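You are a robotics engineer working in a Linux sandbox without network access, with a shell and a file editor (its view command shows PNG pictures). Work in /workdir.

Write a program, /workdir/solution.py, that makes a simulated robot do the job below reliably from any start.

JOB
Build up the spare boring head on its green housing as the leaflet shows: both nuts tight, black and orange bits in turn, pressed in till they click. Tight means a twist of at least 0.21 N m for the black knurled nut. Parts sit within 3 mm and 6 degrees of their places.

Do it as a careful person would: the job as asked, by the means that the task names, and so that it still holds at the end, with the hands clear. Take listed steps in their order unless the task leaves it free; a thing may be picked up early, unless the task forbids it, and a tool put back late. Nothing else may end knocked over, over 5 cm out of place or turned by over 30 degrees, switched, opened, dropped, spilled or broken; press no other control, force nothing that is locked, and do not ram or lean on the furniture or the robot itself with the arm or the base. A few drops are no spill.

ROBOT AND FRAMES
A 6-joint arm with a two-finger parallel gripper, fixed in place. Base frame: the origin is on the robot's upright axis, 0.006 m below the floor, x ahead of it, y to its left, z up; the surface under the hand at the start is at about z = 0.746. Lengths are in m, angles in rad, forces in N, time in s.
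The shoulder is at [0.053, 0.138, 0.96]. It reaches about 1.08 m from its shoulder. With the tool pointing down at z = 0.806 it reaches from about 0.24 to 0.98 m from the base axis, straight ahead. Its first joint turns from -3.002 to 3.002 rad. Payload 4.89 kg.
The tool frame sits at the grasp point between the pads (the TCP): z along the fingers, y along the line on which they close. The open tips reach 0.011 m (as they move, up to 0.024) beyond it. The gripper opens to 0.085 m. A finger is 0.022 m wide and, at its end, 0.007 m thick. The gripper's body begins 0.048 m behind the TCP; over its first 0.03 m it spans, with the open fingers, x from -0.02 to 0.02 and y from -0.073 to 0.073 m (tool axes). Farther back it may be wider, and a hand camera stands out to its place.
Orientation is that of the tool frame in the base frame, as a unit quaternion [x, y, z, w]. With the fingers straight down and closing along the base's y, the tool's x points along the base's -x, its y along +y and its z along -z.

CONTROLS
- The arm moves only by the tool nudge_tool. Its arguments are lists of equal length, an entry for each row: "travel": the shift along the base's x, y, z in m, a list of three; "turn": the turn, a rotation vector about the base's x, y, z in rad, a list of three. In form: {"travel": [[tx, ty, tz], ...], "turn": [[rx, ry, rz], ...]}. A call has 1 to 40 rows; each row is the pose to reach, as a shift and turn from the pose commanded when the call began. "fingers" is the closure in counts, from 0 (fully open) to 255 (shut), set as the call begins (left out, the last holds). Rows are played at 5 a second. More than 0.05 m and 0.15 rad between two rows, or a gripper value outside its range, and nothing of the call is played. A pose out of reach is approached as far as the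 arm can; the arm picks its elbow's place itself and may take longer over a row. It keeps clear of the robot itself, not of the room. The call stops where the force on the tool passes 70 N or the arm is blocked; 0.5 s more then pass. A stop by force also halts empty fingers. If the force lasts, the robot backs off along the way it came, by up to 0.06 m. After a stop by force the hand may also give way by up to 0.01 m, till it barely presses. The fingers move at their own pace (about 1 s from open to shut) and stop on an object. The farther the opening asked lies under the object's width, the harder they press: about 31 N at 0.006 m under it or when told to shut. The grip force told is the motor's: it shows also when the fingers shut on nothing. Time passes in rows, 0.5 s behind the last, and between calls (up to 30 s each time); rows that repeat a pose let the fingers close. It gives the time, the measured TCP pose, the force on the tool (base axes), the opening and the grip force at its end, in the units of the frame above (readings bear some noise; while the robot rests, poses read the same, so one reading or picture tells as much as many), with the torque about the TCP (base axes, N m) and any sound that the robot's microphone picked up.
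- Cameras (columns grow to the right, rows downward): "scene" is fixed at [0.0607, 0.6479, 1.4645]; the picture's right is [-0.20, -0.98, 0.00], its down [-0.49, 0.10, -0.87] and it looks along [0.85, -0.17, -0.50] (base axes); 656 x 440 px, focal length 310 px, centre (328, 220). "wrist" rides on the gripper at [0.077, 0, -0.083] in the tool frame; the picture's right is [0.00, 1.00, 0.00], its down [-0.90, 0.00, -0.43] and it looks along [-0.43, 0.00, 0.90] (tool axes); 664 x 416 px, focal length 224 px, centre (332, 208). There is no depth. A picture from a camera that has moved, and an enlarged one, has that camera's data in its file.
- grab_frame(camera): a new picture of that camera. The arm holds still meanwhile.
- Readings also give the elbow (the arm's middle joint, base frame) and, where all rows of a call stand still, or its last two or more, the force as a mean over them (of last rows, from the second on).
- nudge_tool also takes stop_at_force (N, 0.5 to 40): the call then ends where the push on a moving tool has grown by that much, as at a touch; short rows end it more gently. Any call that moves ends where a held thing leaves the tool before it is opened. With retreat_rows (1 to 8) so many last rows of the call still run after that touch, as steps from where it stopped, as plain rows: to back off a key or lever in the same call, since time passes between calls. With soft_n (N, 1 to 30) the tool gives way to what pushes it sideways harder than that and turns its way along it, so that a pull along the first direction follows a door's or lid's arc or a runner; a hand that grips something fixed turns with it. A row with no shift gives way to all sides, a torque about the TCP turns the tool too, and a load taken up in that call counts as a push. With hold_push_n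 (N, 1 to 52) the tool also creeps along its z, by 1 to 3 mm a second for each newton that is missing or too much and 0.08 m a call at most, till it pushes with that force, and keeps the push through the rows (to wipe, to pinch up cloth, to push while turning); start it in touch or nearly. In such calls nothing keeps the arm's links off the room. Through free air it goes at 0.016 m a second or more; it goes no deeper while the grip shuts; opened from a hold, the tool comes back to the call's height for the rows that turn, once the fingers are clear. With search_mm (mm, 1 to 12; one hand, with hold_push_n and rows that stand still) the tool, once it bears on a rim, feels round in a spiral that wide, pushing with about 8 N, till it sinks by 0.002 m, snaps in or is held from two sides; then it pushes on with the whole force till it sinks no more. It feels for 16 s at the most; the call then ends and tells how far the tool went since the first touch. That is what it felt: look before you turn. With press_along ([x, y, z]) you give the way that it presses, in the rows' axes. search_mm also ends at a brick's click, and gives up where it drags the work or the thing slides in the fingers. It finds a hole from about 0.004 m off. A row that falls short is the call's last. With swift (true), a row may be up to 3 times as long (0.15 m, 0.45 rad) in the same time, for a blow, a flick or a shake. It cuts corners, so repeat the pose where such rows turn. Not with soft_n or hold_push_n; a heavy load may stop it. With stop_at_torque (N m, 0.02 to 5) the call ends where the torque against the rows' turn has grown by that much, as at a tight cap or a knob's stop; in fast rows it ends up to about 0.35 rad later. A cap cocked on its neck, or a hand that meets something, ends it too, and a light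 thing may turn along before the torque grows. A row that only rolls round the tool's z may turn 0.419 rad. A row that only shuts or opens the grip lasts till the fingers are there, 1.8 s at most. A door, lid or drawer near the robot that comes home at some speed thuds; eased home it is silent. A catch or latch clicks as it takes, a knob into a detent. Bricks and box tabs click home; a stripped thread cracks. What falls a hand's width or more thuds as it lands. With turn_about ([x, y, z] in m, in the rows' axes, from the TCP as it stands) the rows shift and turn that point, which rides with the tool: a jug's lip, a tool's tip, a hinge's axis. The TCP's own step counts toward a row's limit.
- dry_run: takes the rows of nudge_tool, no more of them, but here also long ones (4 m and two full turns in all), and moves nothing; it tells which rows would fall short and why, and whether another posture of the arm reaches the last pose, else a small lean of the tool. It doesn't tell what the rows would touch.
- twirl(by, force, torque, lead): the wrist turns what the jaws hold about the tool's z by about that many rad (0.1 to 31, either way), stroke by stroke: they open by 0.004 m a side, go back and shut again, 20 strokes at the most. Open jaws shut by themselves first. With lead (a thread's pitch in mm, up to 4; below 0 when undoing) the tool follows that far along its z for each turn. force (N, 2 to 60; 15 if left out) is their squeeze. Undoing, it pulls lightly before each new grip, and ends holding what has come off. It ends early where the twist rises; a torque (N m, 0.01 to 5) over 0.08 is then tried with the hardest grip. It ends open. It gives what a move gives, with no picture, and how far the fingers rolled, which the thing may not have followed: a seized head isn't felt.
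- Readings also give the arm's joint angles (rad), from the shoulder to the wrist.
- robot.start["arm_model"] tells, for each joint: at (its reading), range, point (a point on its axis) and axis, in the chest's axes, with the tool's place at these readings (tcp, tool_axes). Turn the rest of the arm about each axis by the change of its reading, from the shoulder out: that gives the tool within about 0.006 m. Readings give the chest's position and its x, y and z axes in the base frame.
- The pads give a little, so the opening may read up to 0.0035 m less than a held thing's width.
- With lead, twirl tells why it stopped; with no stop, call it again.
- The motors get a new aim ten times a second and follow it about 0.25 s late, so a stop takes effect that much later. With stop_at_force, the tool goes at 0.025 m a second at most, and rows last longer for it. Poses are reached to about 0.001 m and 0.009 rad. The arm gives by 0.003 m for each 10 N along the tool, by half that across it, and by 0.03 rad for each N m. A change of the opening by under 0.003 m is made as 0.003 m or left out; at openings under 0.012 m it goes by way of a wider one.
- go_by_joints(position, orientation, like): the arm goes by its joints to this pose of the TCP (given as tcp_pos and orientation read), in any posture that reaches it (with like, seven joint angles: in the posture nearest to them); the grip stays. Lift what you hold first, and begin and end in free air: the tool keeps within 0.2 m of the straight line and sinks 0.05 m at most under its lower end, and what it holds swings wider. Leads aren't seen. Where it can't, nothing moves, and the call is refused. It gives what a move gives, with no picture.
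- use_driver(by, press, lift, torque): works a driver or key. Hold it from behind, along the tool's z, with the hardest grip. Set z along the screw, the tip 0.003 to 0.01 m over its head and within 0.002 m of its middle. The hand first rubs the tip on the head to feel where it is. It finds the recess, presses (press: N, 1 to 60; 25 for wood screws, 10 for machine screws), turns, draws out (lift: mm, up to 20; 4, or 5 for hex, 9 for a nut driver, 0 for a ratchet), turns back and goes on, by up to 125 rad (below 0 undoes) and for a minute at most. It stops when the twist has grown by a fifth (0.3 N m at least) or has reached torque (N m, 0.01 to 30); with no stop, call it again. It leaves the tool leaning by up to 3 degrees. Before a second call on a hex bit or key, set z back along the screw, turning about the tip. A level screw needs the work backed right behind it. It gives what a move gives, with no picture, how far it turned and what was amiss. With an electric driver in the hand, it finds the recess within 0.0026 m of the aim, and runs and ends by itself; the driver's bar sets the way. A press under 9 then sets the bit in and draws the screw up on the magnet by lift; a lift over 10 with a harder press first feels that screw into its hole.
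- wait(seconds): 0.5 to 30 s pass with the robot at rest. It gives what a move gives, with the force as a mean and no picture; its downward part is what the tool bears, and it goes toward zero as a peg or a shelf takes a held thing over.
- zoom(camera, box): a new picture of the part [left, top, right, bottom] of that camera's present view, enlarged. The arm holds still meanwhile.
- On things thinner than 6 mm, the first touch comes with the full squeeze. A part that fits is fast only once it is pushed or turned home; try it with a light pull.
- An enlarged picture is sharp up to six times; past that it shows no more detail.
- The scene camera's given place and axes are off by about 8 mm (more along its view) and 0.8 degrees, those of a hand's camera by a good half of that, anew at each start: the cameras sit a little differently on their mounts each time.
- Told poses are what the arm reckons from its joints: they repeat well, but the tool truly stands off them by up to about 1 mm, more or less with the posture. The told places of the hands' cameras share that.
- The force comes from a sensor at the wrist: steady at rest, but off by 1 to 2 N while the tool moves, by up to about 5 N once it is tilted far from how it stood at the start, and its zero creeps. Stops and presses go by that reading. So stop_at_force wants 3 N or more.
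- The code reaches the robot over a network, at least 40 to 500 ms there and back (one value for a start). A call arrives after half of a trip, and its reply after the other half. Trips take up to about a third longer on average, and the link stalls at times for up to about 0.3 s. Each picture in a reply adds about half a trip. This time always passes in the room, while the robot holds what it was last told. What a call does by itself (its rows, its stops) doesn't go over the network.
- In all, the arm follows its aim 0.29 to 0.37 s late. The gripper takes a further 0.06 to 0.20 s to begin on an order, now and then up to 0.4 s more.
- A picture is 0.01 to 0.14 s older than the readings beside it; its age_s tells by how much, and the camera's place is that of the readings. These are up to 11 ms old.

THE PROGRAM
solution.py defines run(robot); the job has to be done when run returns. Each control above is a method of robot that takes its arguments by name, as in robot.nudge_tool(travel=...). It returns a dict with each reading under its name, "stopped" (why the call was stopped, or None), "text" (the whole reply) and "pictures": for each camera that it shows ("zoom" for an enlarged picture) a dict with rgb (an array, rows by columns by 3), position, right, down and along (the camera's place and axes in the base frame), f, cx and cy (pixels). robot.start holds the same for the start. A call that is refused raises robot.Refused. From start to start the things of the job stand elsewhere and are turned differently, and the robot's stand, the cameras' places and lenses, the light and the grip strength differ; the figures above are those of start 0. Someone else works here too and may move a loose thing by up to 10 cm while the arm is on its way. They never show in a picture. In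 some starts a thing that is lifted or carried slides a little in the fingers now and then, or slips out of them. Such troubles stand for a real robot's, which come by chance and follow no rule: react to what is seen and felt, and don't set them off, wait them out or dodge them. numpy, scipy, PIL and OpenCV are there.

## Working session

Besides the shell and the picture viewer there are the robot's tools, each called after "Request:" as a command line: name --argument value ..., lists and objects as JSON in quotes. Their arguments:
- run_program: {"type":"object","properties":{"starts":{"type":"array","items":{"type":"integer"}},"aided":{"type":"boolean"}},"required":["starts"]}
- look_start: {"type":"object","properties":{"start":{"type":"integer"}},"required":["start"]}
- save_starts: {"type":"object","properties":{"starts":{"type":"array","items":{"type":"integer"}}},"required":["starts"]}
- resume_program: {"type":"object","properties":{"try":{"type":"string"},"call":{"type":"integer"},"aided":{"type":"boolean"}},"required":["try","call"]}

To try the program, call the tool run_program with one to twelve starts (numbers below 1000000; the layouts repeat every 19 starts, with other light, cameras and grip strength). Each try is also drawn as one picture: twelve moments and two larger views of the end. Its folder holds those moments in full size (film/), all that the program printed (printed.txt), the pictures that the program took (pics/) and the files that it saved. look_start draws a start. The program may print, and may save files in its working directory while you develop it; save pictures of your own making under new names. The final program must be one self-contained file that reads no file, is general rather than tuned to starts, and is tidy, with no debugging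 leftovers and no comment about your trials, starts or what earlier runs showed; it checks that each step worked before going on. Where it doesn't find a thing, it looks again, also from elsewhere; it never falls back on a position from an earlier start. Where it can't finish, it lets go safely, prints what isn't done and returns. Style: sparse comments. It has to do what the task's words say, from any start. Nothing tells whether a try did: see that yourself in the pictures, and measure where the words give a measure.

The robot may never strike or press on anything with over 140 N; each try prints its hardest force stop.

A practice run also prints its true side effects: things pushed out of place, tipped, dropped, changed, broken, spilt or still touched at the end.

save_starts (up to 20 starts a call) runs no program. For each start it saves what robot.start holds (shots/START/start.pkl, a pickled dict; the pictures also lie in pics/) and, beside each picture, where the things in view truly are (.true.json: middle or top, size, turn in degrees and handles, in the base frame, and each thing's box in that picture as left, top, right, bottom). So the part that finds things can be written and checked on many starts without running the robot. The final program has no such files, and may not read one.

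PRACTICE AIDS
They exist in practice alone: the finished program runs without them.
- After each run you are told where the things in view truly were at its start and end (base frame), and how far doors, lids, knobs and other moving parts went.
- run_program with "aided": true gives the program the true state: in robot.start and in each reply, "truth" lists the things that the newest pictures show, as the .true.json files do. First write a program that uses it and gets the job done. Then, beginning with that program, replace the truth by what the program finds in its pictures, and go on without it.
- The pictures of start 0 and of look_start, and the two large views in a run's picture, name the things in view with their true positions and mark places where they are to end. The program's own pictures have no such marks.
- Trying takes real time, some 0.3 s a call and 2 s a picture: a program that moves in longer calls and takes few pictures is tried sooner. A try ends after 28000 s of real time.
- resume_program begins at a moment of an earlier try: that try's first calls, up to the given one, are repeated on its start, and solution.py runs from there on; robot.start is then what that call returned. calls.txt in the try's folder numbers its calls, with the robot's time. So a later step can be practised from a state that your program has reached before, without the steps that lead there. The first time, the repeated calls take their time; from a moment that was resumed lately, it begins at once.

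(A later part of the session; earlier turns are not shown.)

Request:
run_program --starts '[5,9,2,12]'

```text
start 5: the program ran to its end; ended at 4311 s after 4944 calls; force stops 0; side effects: none; picture: runs/011_start5/film.png
truly, at the start (base frame, m): geared spindle middle [0.414, 0.431, 0.779], turned -14.0 degrees; geared spindle middle [0.773, 0.461, 0.779], turned -179.0 degrees; geared spindle middle [0.537, 0.653, 0.779], turned 20.0 degrees; geared spindle middle [0.542, 0.595, 0.779], turned -49.0 degrees; geared spindle middle [0.524, 0.524, 0.779], turned -126.0 degrees; head cover middle [0.475, 0.23, 0.765], turned -87.0 degrees; bronze bush middle [0.689, 0.184, 0.754], turned 132.0 degrees; bronze bush middle [0.78, 0.092, 0.754], turned -79.0 degrees; bronze bush middle [0.696, 0.252, 0.754], turned -180.0 degrees; bronze bush middle [0.68, -0.08, 0.754], turned -112.0 degrees; bronze bush middle [0.748, 0.201, 0.754], turned 93.0 degrees; black knurled nut middle [0.694, 0.396, 0.753], turned -12.0 degrees; black knurled nut middle [0.768, 0.302, 0.753], turned -75.0 degrees; black boring bit middle [0.5, 0.021, 0.786], turned -87.0 degrees; orange boring bit middle [0.644, 0.029, 0.786], turned -87.0 degrees; black boring bit middle [0.548, 0.024, 0.786], turned -87.0 degrees
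truly, at the end (base frame, m): geared spindle middle [0.608, 0.173, 0.799], turned -43.0 degrees; geared spindle middle [0.65, 0.521, 0.758], turned 71.0 degrees; geared spindle middle [0.602, 0.244, 0.804], turned -9.0 degrees; geared spindle middle [0.607, 0.296, 0.8], turned 161.0 degrees; geared spindle middle [0.606, 0.205, 0.799], turned 148.0 degrees; head cover middle [0.475, 0.23, 0.765], turned -87.0 degrees; bronze bush middle [0.689, 0.184, 0.754], turned 132.0 degrees; bronze bush middle [0.696, 0.252, 0.754], turned -180.0 degrees; bronze bush middle [0.68, -0.08, 0.754], turned -112.0 degrees; bronze bush middle [0.748, 0.201, 0.754], turned 93.0 degrees; black knurled nut middle [0.694, 0.396, 0.753], turned -12.0 degrees; black knurled nut middle [0.768, 0.302, 0.753], turned -75.0 degrees; black boring bit middle [0.5, 0.021, 0.786], turned -87.0 degrees; orange boring bit middle [0.644, 0.029, 0.786], turned -87.0 degrees; black boring bit middle [0.548, 0.024, 0.786], turned -87.0 degrees; orange boring bit middle [0.692, 0.032, 0.786], turned -87.0 degrees
Trying again: the spindle didn't go in.
Trying again: the spindle is no longer where it was.
Trying again: the spindle couldn't be gripped in a useful way.
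Trying again: the spindle couldn't be gripped in a useful way.
Trying again: the spindle couldn't be gripped in a useful way.
Trying again: the spindle couldn't be gripped in a useful way.
Trying again: the spindle couldn't be gripped in a useful way.
Trying again: the spindle couldn't be gripped in a useful way.
Trying again: the spindle couldn't be gripped in a useful way.
Trying again: the spindle couldn't be gripped in a useful way.
Trying again: the spindle couldn't be gripped in a useful way.
Trying again: the spindle couldn't be gripped in a useful way.
Stopping: too many attempts went wrong.
Not fitted: 2 x spindle, 1 x cover, 2 x nut, 5 x bush, 3 x black bit, 2 x orange bit
calls 4944 time 4310.8 cpu 809

start 9: the program ran to its end; ended at 1070 s after 764 calls; force stops 0; side effects: none; picture: runs/011_start9/film.png
truly, at the start (base frame, m): geared spindle middle [0.616, 0.254, 0.769], turned 64.0 degrees; geared spindle middle [0.406, 0.633, 0.769], turned 110.0 degrees; geared spindle middle [0.668, 0.534, 0.752], turned -78.0 degrees; geared spindle middle [0.559, 0.424, 0.769], turned -53.0 degrees; geared spindle middle [0.369, 0.571, 0.769], turned 121.0 degrees; head cover middle [0.38, 0.267, 0.755], turned -83.0 degrees; bronze bush middle [0.622, 0.132, 0.743], turned -144.0 degrees; bronze bush middle [0.363, 0.08, 0.743], turned -112.0 degrees; bronze bush middle [0.37, -0.028, 0.743], turned 60.0 degrees; bronze bush middle [0.77, 0.025, 0.743], turned 86.0 degrees; bronze bush middle [0.456, 0.253, 0.743], turned -83.0 degrees; black knurled nut middle [0.601, 0.628, 0.742], turned 72.0 degrees; black knurled nut middle [0.308, 0.523, 0.742], turned 75.0 degrees; black boring bit middle [0.418, 0.06, 0.776], turned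 -83.0 degrees; orange boring bit middle [0.561, 0.077, 0.776], turned -83.0 degrees; black boring bit middle [0.466, 0.066, 0.776], turned -83.0 degrees
truly, at the end (base frame, m): geared spindle middle [0.517, 0.218, 0.789], turned 57.0 degrees; geared spindle middle [0.506, 0.314, 0.789], turned 89.0 degrees; geared spindle middle [0.691, 0.207, 0.747], turned -31.0 degrees; geared spindle middle [0.517, 0.271, 0.789], turned 13.0 degrees; geared spindle middle [0.513, 0.25, 0.789], turned 82.0 degrees; head cover middle [0.38, 0.267, 0.755], turned -83.0 degrees; bronze bush middle [0.622, 0.132, 0.743], turned -144.0 degrees; bronze bush middle [0.363, 0.08, 0.743], turned -112.0 degrees; bronze bush middle [0.37, -0.028, 0.743], turned 60.0 degrees; bronze bush middle [0.77, 0.025, 0.743], turned 86.0 degrees; bronze bush middle [0.456, 0.253, 0.743], turned -83.0 degrees; black knurled nut middle [0.601, 0.628, 0.742], turned 72.0 degrees; black knurled nut middle [0.308, 0.523, 0.742], turned 75.0 degrees; black boring bit middle [0.418, 0.06, 0.776], turned -83.0 degrees; orange boring bit middle [0.561, 0.077, 0.776], turned -83.0 degrees; black boring bit middle [0.466, 0.066, 0.776], turned -83.0 degrees
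Trying again: the spindle isn't properly in the fingers.
Trying again: the spindle is no longer where it was.
Trying again: the spindle is no longer where it was.
Trying again: the spindle is no longer where it was.
Trying again: the spindle isn't properly in the fingers.
Trying again: the spindle is no longer where it was.
Trying again: the spindle is no longer where it was.
Trying again: the spindle is no longer where it was.
Trying again: the spindle isn't properly in the fingers.
Trying again: the hand can't get at the spindle.
Trying again: the spindle isn't properly in the fingers.
Stopping: too many attempts went wrong.
Not fitted: 1 x spindle, 1 x cover, 2 x nut, 5 x bush, 3 x black bit, 2 x orange bit
calls 764 time 1069.9 cpu 212

start 2: the program ran to its end; ended at 2330 s after 1309 calls; force stops 0; side effects: none; picture: runs/011_start2/film.png
truly, at the start (base frame, m): geared spindle middle [0.806, 0.336, 0.784], turned -139.0 degrees; geared spindle middle [0.864, 0.67, 0.784], turned 103.0 degrees; geared spindle middle [0.878, 0.58, 0.784], turned 146.0 degrees; geared spindle middle [0.641, 0.374, 0.784], turned -122.0 degrees; geared spindle middle [0.806, 0.464, 0.784], turned 135.0 degrees; head cover middle [0.568, 0.327, 0.77], turned -92.0 degrees; bronze bush middle [0.601, 0.062, 0.758], turned -102.0 degrees; bronze bush middle [0.788, 0.199, 0.758], turned 147.0 degrees; bronze bush middle [0.745, -0.008, 0.758], turned -155.0 degrees; bronze bush middle [0.52, 0.037, 0.758], turned 163.0 degrees; bronze bush middle [0.823, 0.025, 0.758], turned -78.0 degrees; black knurled nut middle [0.749, 0.654, 0.757], turned -36.0 degrees; black boring bit middle [0.575, 0.116, 0.791], turned -92.0 degrees; orange boring bit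 middle [0.719, 0.112, 0.791], turned -92.0 degrees; black boring bit middle [0.623, 0.115, 0.791], turned -92.0 degrees; orange boring bit middle [0.767, 0.11, 0.791], turned -92.0 degrees
truly, at the end (base frame, m): geared spindle middle [0.706, 0.374, 0.804], turned -152.0 degrees; geared spindle middle [0.699, 0.354, 0.804], turned -11.0 degrees; geared spindle middle [0.698, 0.323, 0.804], turned -91.0 degrees; geared spindle middle [0.696, 0.258, 0.804], turned -129.0 degrees; geared spindle middle [0.697, 0.29, 0.804], turned 25.0 degrees; head cover middle [0.568, 0.327, 0.77], turned -92.0 degrees; bronze bush middle [0.601, 0.062, 0.758], turned -102.0 degrees; bronze bush middle [0.788, 0.199, 0.758], turned 147.0 degrees; bronze bush middle [0.745, -0.008, 0.758], turned -155.0 degrees; bronze bush middle [0.52, 0.037, 0.758], turned 163.0 degrees; bronze bush middle [0.823, 0.025, 0.758], turned -78.0 degrees; black knurled nut middle [0.749, 0.654, 0.757], turned -36.0 degrees; black knurled nut middle [0.645, 0.751, 0.757], turned -108.0 degrees; black boring bit middle [0.575, 0.116, 0.791], turned -92.0 degrees; orange boring bit middle [0.719, 0.112, 0.791], turned -92.0 degrees; black boring bit middle [0.623, 0.115, 0.791], turned -92.0 degrees
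Trying again: the spindle isn't properly in the fingers.
Trying again: the spindle isn't properly in the fingers.
Trying again: the spindle didn't go in.
Trying again: the spindle is no longer where it was.
Trying again: the spindle couldn't be gripped in a useful way.
Trying again: the spindle couldn't be gripped in a useful way.
Stopping: no spindle was found where the hand can take it.
Not fitted: 1 x spindle, 1 x cover, 2 x nut, 5 x bush, 3 x black bit, 2 x orange bit
calls 1309 time 2330.4 cpu 550

start 12: the program ran to its end; ended at 966 s after 957 calls; force stops 0; side effects: none; picture: runs/011_start12/film.png
truly, at the start (base frame, m): geared spindle middle [0.174, 0.621, 0.776], turned 153.0 degrees; geared spindle middle [0.087, 0.304, 0.776], turned -157.0 degrees; geared spindle middle [0.439, 0.482, 0.776], turned 120.0 degrees; geared spindle middle [0.156, 0.25, 0.776], turned -119.0 degrees; geared spindle middle [0.548, 0.58, 0.776], turned 170.0 degrees; head cover middle [0.467, 0.304, 0.762], turned 3.0 degrees; bronze bush middle [0.685, 0.608, 0.75], turned 121.0 degrees; bronze bush middle [0.664, 0.261, 0.75], turned -11.0 degrees; bronze bush middle [0.561, 0.239, 0.75], turned -170.0 degrees; bronze bush middle [0.801, 0.552, 0.75], turned -111.0 degrees; bronze bush middle [0.55, 0.525, 0.75], turned -39.0 degrees; black knurled nut middle [0.117, 0.533, 0.749], turned 62.0 degrees; black knurled nut middle [0.436, 0.543, 0.749], turned -10.0 degrees; black boring bit middle [0.676, 0.33, 0.783], turned 3.0 degrees; orange boring bit middle [0.668, 0.473, 0.783], turned 3.0 degrees; black boring bit middle [0.674, 0.378, 0.783], turned 3.0 degrees
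truly, at the end (base frame, m): geared spindle middle [0.174, 0.621, 0.776], turned 153.0 degrees; geared spindle middle [0.087, 0.304, 0.776], turned -157.0 degrees; geared spindle middle [0.439, 0.482, 0.776], turned 120.0 degrees; geared spindle middle [0.156, 0.25, 0.776], turned -119.0 degrees; geared spindle middle [0.548, 0.58, 0.776], turned 170.0 degrees; head cover middle [0.467, 0.304, 0.762], turned 3.0 degrees; bronze bush middle [0.685, 0.608, 0.75], turned 121.0 degrees; bronze bush middle [0.664, 0.261, 0.75], turned -11.0 degrees; bronze bush middle [0.561, 0.239, 0.75], turned -170.0 degrees; bronze bush middle [0.801, 0.552, 0.75], turned -111.0 degrees; bronze bush middle [0.55, 0.525, 0.75], turned -39.0 degrees; black knurled nut middle [0.117, 0.533, 0.749], turned 62.0 degrees; black knurled nut middle [0.436, 0.543, 0.749], turned -10.0 degrees; black boring bit middle [0.676, 0.33, 0.783], turned 3.0 degrees; orange boring bit middle [0.668, 0.473, 0.783], turned 3.0 degrees; black boring bit middle [0.674, 0.378, 0.783], turned 3.0 degrees
Trying again: the hand can't get at the spindle.
Trying again: the hand can't get at the spindle.
Trying again: the hand can't get at the spindle.
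Stopping: there is no place to set the spindle down.
Not fitted: 5 x spindle, 1 x cover, 2 x nut, 5 x bush, 3 x black bit, 2 x orange bit
calls 957 time 958.9 cpu 66
```

```bash
cd /workdir && ls && ls runs | tail -30 && wc -l src/*.py dev/*.py && for s in 5 9 2 12; do wc -l runs/011_start$s/dbg.txt; done
```

```text
a.png
b.png
dev
mont.py
pics
runs
shots
solution.py
src
start0
truth.py
002_start0
004_start0
005_start0
006_start0
007_start0
008_start1
008_start2
008_start3
008_start4
009_start1
009_start12
009_start15
009_start9
010_start0
010_start10
010_start11
010_start13
010_start14
010_start2
010_start3
010_start4
010_start5
010_start6
010_start7
010_start8
011_start12
011_start2
011_start5
011_start9
    52 src/10_head.py
    93 src/20_geom.py
   126 src/25_shapes.py
   172 src/30_view.py
    69 src/35_fit.py
   133 src/40_arm.py
   127 src/45_world.py
   257 src/50_hand.py
   138 src/60_eyes.py
   222 src/70_job.py
    35 dev/ba0.py
    37 dev/base0.py
     7 dev/build.py
    45 dev/data.py
    11 dev/ed.py
    68 dev/exp1.py
    55 dev/exp2.py
    29 dev/geo1.py
     6 dev/geo2.py
    14 dev/geo3.py
    13 dev/geo4.py
    17 dev/geo5.py
    60 dev/rec.py
     9 dev/replay.py
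  1389 dev/sol.py
     5 dev/t1.py
    21 dev/t2.py
    39 dev/t3.py
     9 dev/t4.py
    12 dev/t_fix.py
    33 dev/trace.py
    50 dev/vis0.py
  3353 total
505 runs/011_start5/dbg.txt
103 runs/011_start9/dbg.txt
232 runs/011_start2/dbg.txt
33 runs/011_start12/dbg.txt
```

```bash
cd /workdir && cat src/10_head.py src/20_geom.py src/25_shapes.py src/30_view.py
```

```text
"""Builds up the spare boring head: spindles, cover, nuts, bushes, bits.

All work is done in the bench frame: its origin lies on the bench under the middle bore,
x runs along the bores toward the bit rack, y points to the leaflet and z up.
"""
from collections import Counter
from dataclasses import dataclass
from functools import cached_property, lru_cache
from itertools import product
from typing import NamedTuple

import cv2
import numpy as np
from scipy import ndimage
from scipy.optimize import least_squares
from scipy.spatial.transform import Rotation

MM = 0.001
EX, EY, UP = np.eye(3)
DOWN = np.diag([-1.0, 1.0, -1.0])
ROUGH_BENCH_Z = 0.743
FULLY_OPEN = 0.0852
WRIST_RADIUS = 0.06
TRAVEL_FLOOR = 0.083
MOST_SLANT = 0.95
SURE = 0.7
NUT_TWIST = 0.3

# The fixture
BORES = np.array([[32 * k, 0, 38] for k in range(-2, 3)]) * MM
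STUDS = np.array([[-112, 0, 52], [112, 0, 52]]) * MM
BORE_RADIUS = 5.22 * MM
RACK_FEET = np.array([[x, pitch * k - 20, 5] for x, pitch in ((-215, 54), (210, 48)) for k in range(-2, 3)]) * MM
RAILS = np.array([0, -130, 16]) * MM
BLOCKS = np.array([
    [(-150, -40, -9), (150, 40, 8)], [(-130, -26, -9), (130, 26, 38)],
    [(-130, -26, 0), (130, -18, 52)], [(-130, 18, 0), (130, 26, 52)],
    [(-130, -26, 0), (-83, 26, 52)], [(83, -26, 0), (130, 26, 52)],
    *[[(x - 3.5, -3.5, 0), (x + 3.5, 3.5, 74)] for x in (-112, 112)],
    *[[(x - 6, y - 6, 0), (x + 6, y + 6, 13)] for x in (-140, 140) for y in (-31, 31)],
    *[[(x - 7, -166, -9), (x + 7, -94, 16)] for x in (-92, 92)],
    [(-237, -162, -9), (-193, 122, 23)], [(196, -138, -9), (224, 98, 23)],
    [(-1000, -180, -9), (-585, 150, 70)]]) * MM
WORK_AREA = np.array([(-0.56, -0.225, 0), (0.378, 0.36, 0.1)])

SURVEY = [(0, 0.12), (0.15, 0.12), (0.29, 0.12), (0.29, -0.07), (0.15, -0.07), (0, -0.07),
          (-0.17, -0.07), (-0.34, -0.07), (-0.34, 0.12), (-0.17, 0.12)]
# Target along the bores, yaw in degrees, pitch, distance, and the target's offset toward the camera
CALIBRATION_LOOKS = [(0, 90, 0, 0.16, 0.01), (0, 90, 0.6, 0.12, 0.01), (0, 45, -0.15, 0.12, 0.01),
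                     (-0.015, 0, 0, 0.09, -0.05), (0, 0, 0, 0.1, 0.06), (0, 135, -0.15, 0.12, 0.01),
                     (0.015, 180, 0, 0.09, -0.05), (0, 180, 0, 0.1, 0.06)]


class GiveUp(Exception):
    pass


class Mishap(Exception):
    """Something went wrong that another attempt may put right."""


class Pose(NamedTuple):
    p: np.ndarray
    R: np.ndarray = np.eye(3)

    def apply(self, points):
        return points @ self.R.T + self.p

    def local(self, points):
        return (points - self.p) @ self.R

    def shifted(self, by):
        return Pose(self.p + by, self.R)

    def inverse(self):
        return Pose(-self.p @ self.R, self.R.T)

    def __matmul__(self, other):
        return Pose(self.apply(other.p), self.R @ other.R)

    @property
    def tilt(self):
        return np.arccos(np.clip(self.R[2, 2], -1, 1))


def wrap(angle):
    return (angle + np.pi) % (2 * np.pi) - np.pi


def unit(v):
    return v / np.maximum(np.linalg.norm(v, axis=-1, keepdims=True), 1e-12)


def rot(vector):
    return Rotation.from_rotvec(vector).as_matrix()


def spin(angle):
    c, s = np.cos(angle), np.sin(angle)
    return np.array([[c, -s, 0], [s, c, 0], [0, 0, 1]])


def rotvec(matrix):
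    return Rotation.from_matrix(matrix).as_rotvec()


def swing(a, b):
    """The shortest turn that takes direction a to direction b, as a rotation vector."""
    normal = np.cross(a, b)
    return unit(normal) * np.arctan2(np.linalg.norm(normal), a @ b)


def pointing(axis):
    return rot(swing(UP, unit(axis + 1e-9)))


@lru_cache(maxsize=None)
def ring(n):
    angle = (np.arange(n) + 0.5)[:, None] * 2 * np.pi / n
    return np.cos(angle) * EX + np.sin(angle) * EY


def span(half, step):
    return np.arange(-round(half / step), round(half / step) + 1) * step


def grid(xs, ys, zs=(0.0,)):
    return np.stack(np.meshgrid(xs, ys, zs, indexing="ij"), -1)


def at_height(p, z):
    return np.array([p[0], p[1], z])


def flat_distance(a, b):
    return np.linalg.norm((a - b)[..., :2], axis=-1)


def tool(yaw, pitch=0.0):
    return spin(yaw) @ rot(EY * pitch) @ DOWN


def first(items):
    return items[0]


def box_distance(points, low, high):
    outside = np.maximum(low - points, points - high)
    return np.linalg.norm(np.maximum(outside, 0), axis=-1) + np.minimum(outside.max(-1), 0)


class Round:
    """A turned part, foot at z = 0: a stack of cylinders (radius, bottom, top), and rims on its end faces."""

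    def __init__(self, name, colour, stack, rims, grip, tips, clarity, lean, loose=2.5):
        self.name, self.colour, self.clarity, self.lean, self.loose = name, colour, clarity, lean, loose * MM
        self.stack, self.rims = np.array(stack) * MM, np.array(rims).reshape(-1, 2) * MM
        self.grip, self.tips = self.stack[grip], tips * MM
        self.width, self.height = 2 * self.grip[0], self.stack[-1, 2]
        self.middle = UP * (self.height / 2 + self.stack[self.stack[:, 0].argmax(), 1:].mean()) / 2
        self.size = np.hypot(self.stack[:, 0].max(), self.height / 2)
        self.cloud = np.concatenate([ring(12) * r + UP * z for r, low, high in self.stack
                                     for z in np.linspace(low, high, 2 + int((high - low) / 0.012))])
        self.core = np.linspace(0.3, 0.9, 12)[:, None] * self.height * UP
        self.patches = [ring(16) * (r + 0.003) + np.array([[low * UP], [high * UP]]) for r, low, high in self.stack]
        steps = 11 if self.size > 0.03 else 8
        self.attitudes = [pointing(np.cos(tilt) * UP + np.sin(tilt) * spoke) for tilt in np.linspace(0, np.pi, steps + 1)
                          for spoke in ring(1 + int(2 * steps * np.sin(tilt)))]

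    def distance(self, points):
        flat = np.stack([np.hypot(points[..., 0], points[..., 1]), points[..., 2]], -1)
        return np.min([box_distance(flat, (-r, low), (r, high)) for r, low, high in self.stack], 0)

    def outline(self, eye):
        """Points on the edges that are seen from the eye, and the edges' directions."""
        points, tangents = [], []
        toward = unit(at_height(eye, 0) + 1e-9)

        def add_circle(radius, z, face_seen):
            spokes = ring(8 + 4 * int(radius / 0.002))
            spokes = spokes if face_seen else spokes[spokes @ eye > radius]
            points.append(spokes * radius + UP * z)
            tangents.append(spokes[:, [1, 0, 2]] * (-1, 1, 0))

        for r, low, high in self.stack:
            add_circle(r, low, eye[2] < low)
            add_circle(r, high, eye[2] > high)
            cosine = r / max(toward @ eye, 1e-6)
            if cosine < 0.7:
                levels = np.linspace(low, high, 3 + int((high - low) * (toward @ unit(eye)) / 0.002))[1:-1, None]
                for side in (1, -1):
                    spoke = cosine * toward + side * np.sqrt(1 - cosine ** 2) * toward[[1, 0, 2]] * (-1, 1, 0)
                    points.append(r * spoke + UP * levels)
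                    tangents.append(UP * np.ones_like(levels))
        for r, z in self.rims:
            if (eye[2] > z) == (z > 0):
                add_circle(r, z, True)
        points, tangents = np.concatenate(points), np.concatenate(tangents)
        rays = points[:, None] + unit(eye - points)[:, None] * np.geomspace(0.0007, 0.05, 9)[:, None]
        radial, z = np.hypot(rays[..., 0], rays[..., 1]), rays[..., 2]
        hidden = np.any([(radial < r - 1e-4) & (z > low) & (z < high) for r, low, high in self.stack], (0, 2))
        return points[~hidden], tangents[~hidden]

    def skin(self, eye):
        """Points that show the part's own colour."""
        r, low, high = self.stack[self.stack[:, 0].argmax()]
        return ring(12) * 0.78 * r + UP * np.interp(unit(eye)[2], (-0.7, 0.7), (low, high))


class Plate:
    """The cover, underside at z = 0."""
    name, colour, clarity, lean, loose = "cover", "holed", 0.9, 0.3, 0.0025
    width, height, size = 0.052, 0.010, 0.133
    grip = np.array([0.026, 0, 0.01])
    middle, corner = UP * 0.005, np.array([0.130, 0.026, 0.010])
    holes = np.array([[x, 0, 10] for x in (-64, -32, 0, 32, 64, -112, 112)]) * MM
    radii = np.array([12.35] * 5 + [4.55] * 2) * MM
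    cloud = grid(span(0.13, 0.01), span(0.026, 0.013), (0, 0.01)).reshape(-1, 3)
    core = grid(span(0.1, 0.02), (-0.02, 0.02), [0.005]).reshape(-1, 3)
    patches = [hole + ring(16) * (r + 0.002) for hole, r in zip(holes, radii)]
    attitudes = [spin(yaw) @ rot(EY * pitch) for yaw in np.arange(0, np.pi, 0.1) for pitch in (0, -0.25, 0.25)]

    def distance(self, points):
        return box_distance(points, self.corner * (-1, -1, 0), self.corner)

    def outline(self, eye):
        spokes = ring(24)
        sides = grid(span(0.125, 0.005), (-0.026, 0.026), [0.01]).reshape(-1, 3)
        ends = grid((-0.13, 0.13), span(0.024, 0.004), [0.01]).reshape(-1, 3)
        points = [sides, ends] + [hole + spokes * r for hole, r in zip(self.holes, self.radii)]
        tangents = [EX + 0 * sides, EY + 0 * ends] + [np.cross(UP, spokes)] * len(self.holes)
        return np.concatenate(points), np.concatenate(tangents)


BIT_STACK = [(5, 0, 18), (8, 18, 34), (3.25, 34, 73)]
SPINDLE = Round("spindle", "dark", [(5, 0, 18), (15.3, 18, 30), (8, 30, 69), (7, 69, 70)], [(6, 70)], grip=2, tips=45, clarity=0.48, lean=0.9)
NUT = Round("nut", "dark", [(9, 0, 5), (13.7, 5, 17)], [(4, 0), (4, 17)], grip=1, tips=4, clarity=0.8, lean=0.03, loose=14)
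BUSH = Round("bush", "bronze", [(12, 0, 9), (15, 9, 18)], [(8.25, 0), (8.25, 18)], grip=1, tips=10.5, clarity=0.9, lean=0.3)
BLACK_BIT = Round("black bit", "dark", BIT_STACK, [], grip=1, tips=22, clarity=0.65, lean=0.3, loose=9)
ORANGE_BIT = Round("orange bit", "orange", BIT_STACK, [], grip=1, tips=22, clarity=0.65, lean=0.3, loose=9)
COVER = Plate()
STOCK = {COVER: 1, BLACK_BIT: 3, ORANGE_BIT: 2, BUSH: 5, NUT: 2, SPINDLE: 5}


def tip_length(width):
    return 0.0244 - 0.93 * (0.05715 - np.sqrt(0.05715 ** 2 - (width / 2 - 0.005) ** 2))


def finger_sections(width):
    """Cross-sections of a finger in the tool frame: z, inner y, outer y, half width."""
    tip, inner = tip_length(width) / MM, width / 2 / MM
    return np.array([(tip, inner, inner + 7, 11), (tip - 6, inner, inner + 7, 11), (tip - 8, inner, inner + 11, 11),
                     (tip - 20, inner, inner + 14, 11), (tip - 40, inner, inner + 28, 14),
                     (-50, inner, 62 + inner / 4, 20)]) * MM


@lru_cache(maxsize=None)
def hand_cloud(opening_mm):
    """Points on the surface of the fingers, the gripper's body and the camera."""
    sections = finger_sections(opening_mm * MM)
    points = []
    for z in sections[0, 0] - np.array([0, 3, 6, 8, 12, 16, 20, 25, 30, 35, 40, 47, 54, 61, 68]) * MM:
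        inner, outer, half = (np.interp(-z, -sections[:, 0], sections[:, k]) for k in (1, 2, 3))
        section = grid(np.linspace(-half, half, 4), np.linspace(inner, outer, 2 + int((outer - inner) / 0.01)), [z])
        points += [section, section * (1, -1, 1)]
    points.append(grid(span(0.02, 0.01), span(0.073, 0.0122), (-0.05, -0.07, -0.088)))
    points.append(grid(np.linspace(0.04, 0.098, 6), span(0.018, 0.009), (-0.074, -0.094, -0.114)))
    points.append(grid((-0.057, -0.045), span(0.024, 0.012), (-0.078, -0.1, -0.12)))
    points += [ring(20) * 0.041 - UP * back for back in np.arange(0.085, 0.21, 0.02)]
    return np.concatenate([p.reshape(-1, 3) for p in points])


class View:
    """A picture with its camera placed in the bench frame."""

    def __init__(self, picture, frame, mount=np.zeros(6)):
        self.picture = picture
        self.rgb = picture["rgb"].astype(np.float32)
        self.f = picture["f"]
        self.centre = np.array([picture["cx"], picture["cy"]]) - 0.5
        left, _, right = np.linalg.svd(np.array([picture[k] for k in ("right", "down", "along")]).T)
        self.told_axes = left @ right
        self.free = np.pad(np.ones(np.array(self.rgb.shape[:2]) - 6, np.float32), 3)
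        self.edge_maps = {}
        self.place(frame, mount)

    def place(self, frame, mount):
        turn = spin(-frame[3])
        self.eye = turn @ (self.picture["position"] + self.told_axes @ mount[:3] - frame[:3])
        self.axes = turn @ self.told_axes @ rot(mount[3:])
        return self

    def project(self, points):
        q = (points - self.eye) @ self.axes
        return q[..., :2] / np.maximum(q[..., 2:], 1e-4) * self.f + self.centre

    def on_level(self, pixels, z):
        n = (pixels - self.centre) / self.f
        ray = np.concatenate([n, np.ones_like(n[..., :1])], -1) @ self.axes.T
        return self.eye + ray * ((z - self.eye[2]) / ray[..., 2])[..., None]

    def scale(self, point):
        return self.f / max((point - self.eye) @ self.axes[:, 2], 0.02)

    def hide_fingers(self, hand, width):
        for side in (1, -1):
            corners = [[(x, side * y, z) for x in (-half, half) for y in (inner - 0.001, outer + 0.003)]
                       for z, inner, outer, half in finger_sections(width) + (0.001, 0, 0, 0.002)]
            for k in range(len(corners) - 1):
                self.blank(self.free, hand.apply(np.array(corners[k:k + 2])))
        return self

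    def blank(self, image, points):
        pixels = np.clip(self.project(points).reshape(-1, 2), -9999, 9999).astype(np.int32)
        cv2.fillConvexPoly(image, cv2.convexHull(pixels), 0)

    def shows(self, points):
        return self.sample(self.free, points) > 0.5

    @staticmethod
    def read(image, pixels):
        flat = np.clip(pixels.reshape(-1, 2), -9, 9999).astype(np.float32)
        padded = np.pad(flat, ((0, -len(flat) % 256), (0, 0))).reshape(-1, 256, 2)
        values = cv2.remap(image, padded, None, cv2.INTER_LINEAR)
        return values.reshape(-1, *image.shape[2:])[:len(flat)].reshape(pixels.shape[:-1] + image.shape[2:])

    def sample(self, image, points):
        return self.read(image, self.project(points))

    @cached_property
    def log(self):
        return np.log(self.rgb + 12)

    @cached_property
    def grey(self):
        return self.log.mean(2)

    @cached_property
    def chroma(self):
        return blur(self.log[..., ::2] - self.log[..., 1:2], 1.0)

    @cached_property
    def colours(self):
        """How well each pixel fits each of the parts' colours, judged against the grey bench."""
        plain = (np.linalg.norm(self.chroma, axis=2) < 0.2) & (self.free > 0)
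        plain &= self.grey >= (np.percentile(self.grey[plain], 70) - 0.6 if plain.any() else 0)
        weight = plain.astype(np.float32) + 1e-3
        red, blue = np.moveaxis(self.chroma - np.average(self.chroma.reshape(-1, 2), 0, weight.ravel()), 2, 0)
        bench = cv2.blur(self.grey * weight, (181, 181)) / cv2.blur(weight, (181, 181))
        return {"dark": ramp(bench - blur(self.grey, 1), 0.1, 0.6) * ramp(np.hypot(red, blue), 0.3, 0.15) * ramp(red, -0.2, -0.08),
                "bronze": ramp(-blue - 1.3 * red, 0.16, 0.3) * ramp(red, -0.1, -0.03),
                "orange": ramp(red + 0.3 * blue, 0.3, 0.5),
                "holed": ramp(cv2.morphologyEx(self.grey, cv2.MORPH_CLOSE, np.ones((41, 41))) - self.grey, 0.15, 0.5)}

    def edges(self, sigma):
        """Edge directions as doubled angles, of length one on a clear edge and near zero on plain ground."""
        sigma = 1.4 ** max(round(np.log(sigma) / np.log(1.4)), 0)
        if sigma not in self.edge_maps:
            smooth = blur(self.root, sigma)
            dx, dy = (cv2.Sobel(smooth, -1, k, 1 - k, scale=sigma / 8) for k in (1, 0))
            xx, xy, yy = (cv2.transform(a * b, np.ones((1, 3))) for a, b in ((dx, dx), (dx, dy), (dy, dy)))
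            floor = 6 * np.median((xx + yy)[::4, ::4]) + 0.01
            self.edge_maps[sigma] = np.dstack([xx - yy, 2 * xy]) / (xx + yy + floor)[..., None]
        return self.edge_maps[sigma]

    @cached_property
    def root(self):
        return np.sqrt(self.rgb + 8)


def ramp(values, zero, one):
    return np.clip((values - zero) / (one - zero), 0, 1).astype(np.float32)


def blur(image, sigma):
    return cv2.GaussianBlur(image, (0, 0), sigma)


def find_fixture(view, yaws):
    """Matches the green housing between its two wooden racks; gives a score and a frame."""
    cell = 0.006
    x, y, _ = np.moveaxis(grid(span(0.27, cell), span(0.15, cell) - 0.02)[:, :, 0], -1, 0)
    template = np.zeros(x.shape + (2,), np.float32)
    template[(abs(x) < 0.15) & (abs(y) < 0.04)] = -0.36, -0.24
    template[(abs(x) < 0.08) & (abs(y) < 0.016)] = -0.15, -0.1
    template[(abs(x + 0.215) < 0.022) & (abs(y + 0.02) < 0.142)] = 0.24, -0.5
    template[(abs(x - 0.21) < 0.014) & (abs(y + 0.02) < 0.118)] = 0.24, -0.5
    template = blur(template, 1.2)
    cells = grid(span(0.66, cell), span(0.66, cell))[:, :, 0]
    middle = np.array([0.5, 0.25, ROUGH_BENCH_Z + 0.022])
    best = -1.0, None
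    for yaw in yaws:
        points = middle + cells @ spin(yaw).T
        plan = view.sample(view.chroma, points)
        plan[::2, ::2] += 0.05
        match = cv2.matchTemplate(plan, template, cv2.TM_CCOEFF_NORMED)
        i, j = np.unravel_index(match.argmax(), match.shape)
        if match[i, j] > best[0]:
            origin = points[i + x.shape[0] // 2, j + x.shape[1] // 2] + spin(yaw) @ EY * 0.02
            best = match[i, j], np.array([origin[0], origin[1], ROUGH_BENCH_Z, yaw])
    return best


def match_holes(view, holes, radius, shifts, yaws):
    """Shifts and turns a pattern of dark holes onto the picture; gives the moved holes."""
    size = radius * view.scale(holes.mean(0))
    closed = cv2.morphologyEx(blur(view.grey, 0.25 * size), cv2.MORPH_CLOSE,
                              cv2.getStructuringElement(cv2.MORPH_ELLIPSE, (int(3 * size) | 1,) * 2))
    blob = blur(view.grey, 1.3 * size) - blur(view.grey, 0.55 * size)
    dark = np.sqrt(np.clip(np.minimum(blob, closed - blur(view.grey, 0.55 * size)), 0, None))
    best = -1.0, None
    for yaw in yaws:
        moved = (holes - holes.mean(0)) @ spin(yaw).T + holes.mean(0) + shifts.reshape(-1, 1, 3)
        score = view.sample(dark, moved).mean(1)
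        if score.max() > best[0]:
            best = score.max(), moved[score.argmax()]
    return best[1]


def fit_hole(view, centre, radius, reach=0.003):
    """The middle of a hole near the given place, or None if no clean rim of that size is there."""
    spokes = ring(48)
    design = np.c_[spokes[:, :2], np.ones(48)]
    rows, size = np.arange(48), radius
    for half in (reach, 0.0015, 0.001):
        steps = np.linspace(-half, half, 41)
        points = centre + spokes[:, None] * (size + steps)[:, None]
        if not view.shows(points).all():
            return None
        slope = ndimage.gaussian_filter1d(view.sample(view.rgb, points).mean(-1), 2.5, axis=1, order=1)
        peak = np.clip(slope.argmax(1), 1, 39)
        before, top, after = (slope[rows, peak + k] for k in (-1, 0, 1))
        fraction = np.clip(0.5 * (before - after) / np.minimum(before - 2 * top + after, -1e-6), -1, 1)
        offsets = steps[peak] + fraction * half / 20
        weights = np.ones(48)
        for _ in range(8):
            change = np.linalg.lstsq(design * weights[:, None], offsets * weights, rcond=None)[0]
            misfit = offsets - design @ change
            scatter = max(1.5 * np.median(abs(misfit)), 3e-5)
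            weights = 1 / (1 + (misfit / scatter / 2) ** 2)
        centre, size = centre + at_height(change, 0), size + change[2]
    return centre if scatter < 0.25 * MM and abs(size - radius) < 0.4 * MM + 0.08 * radius else None
```

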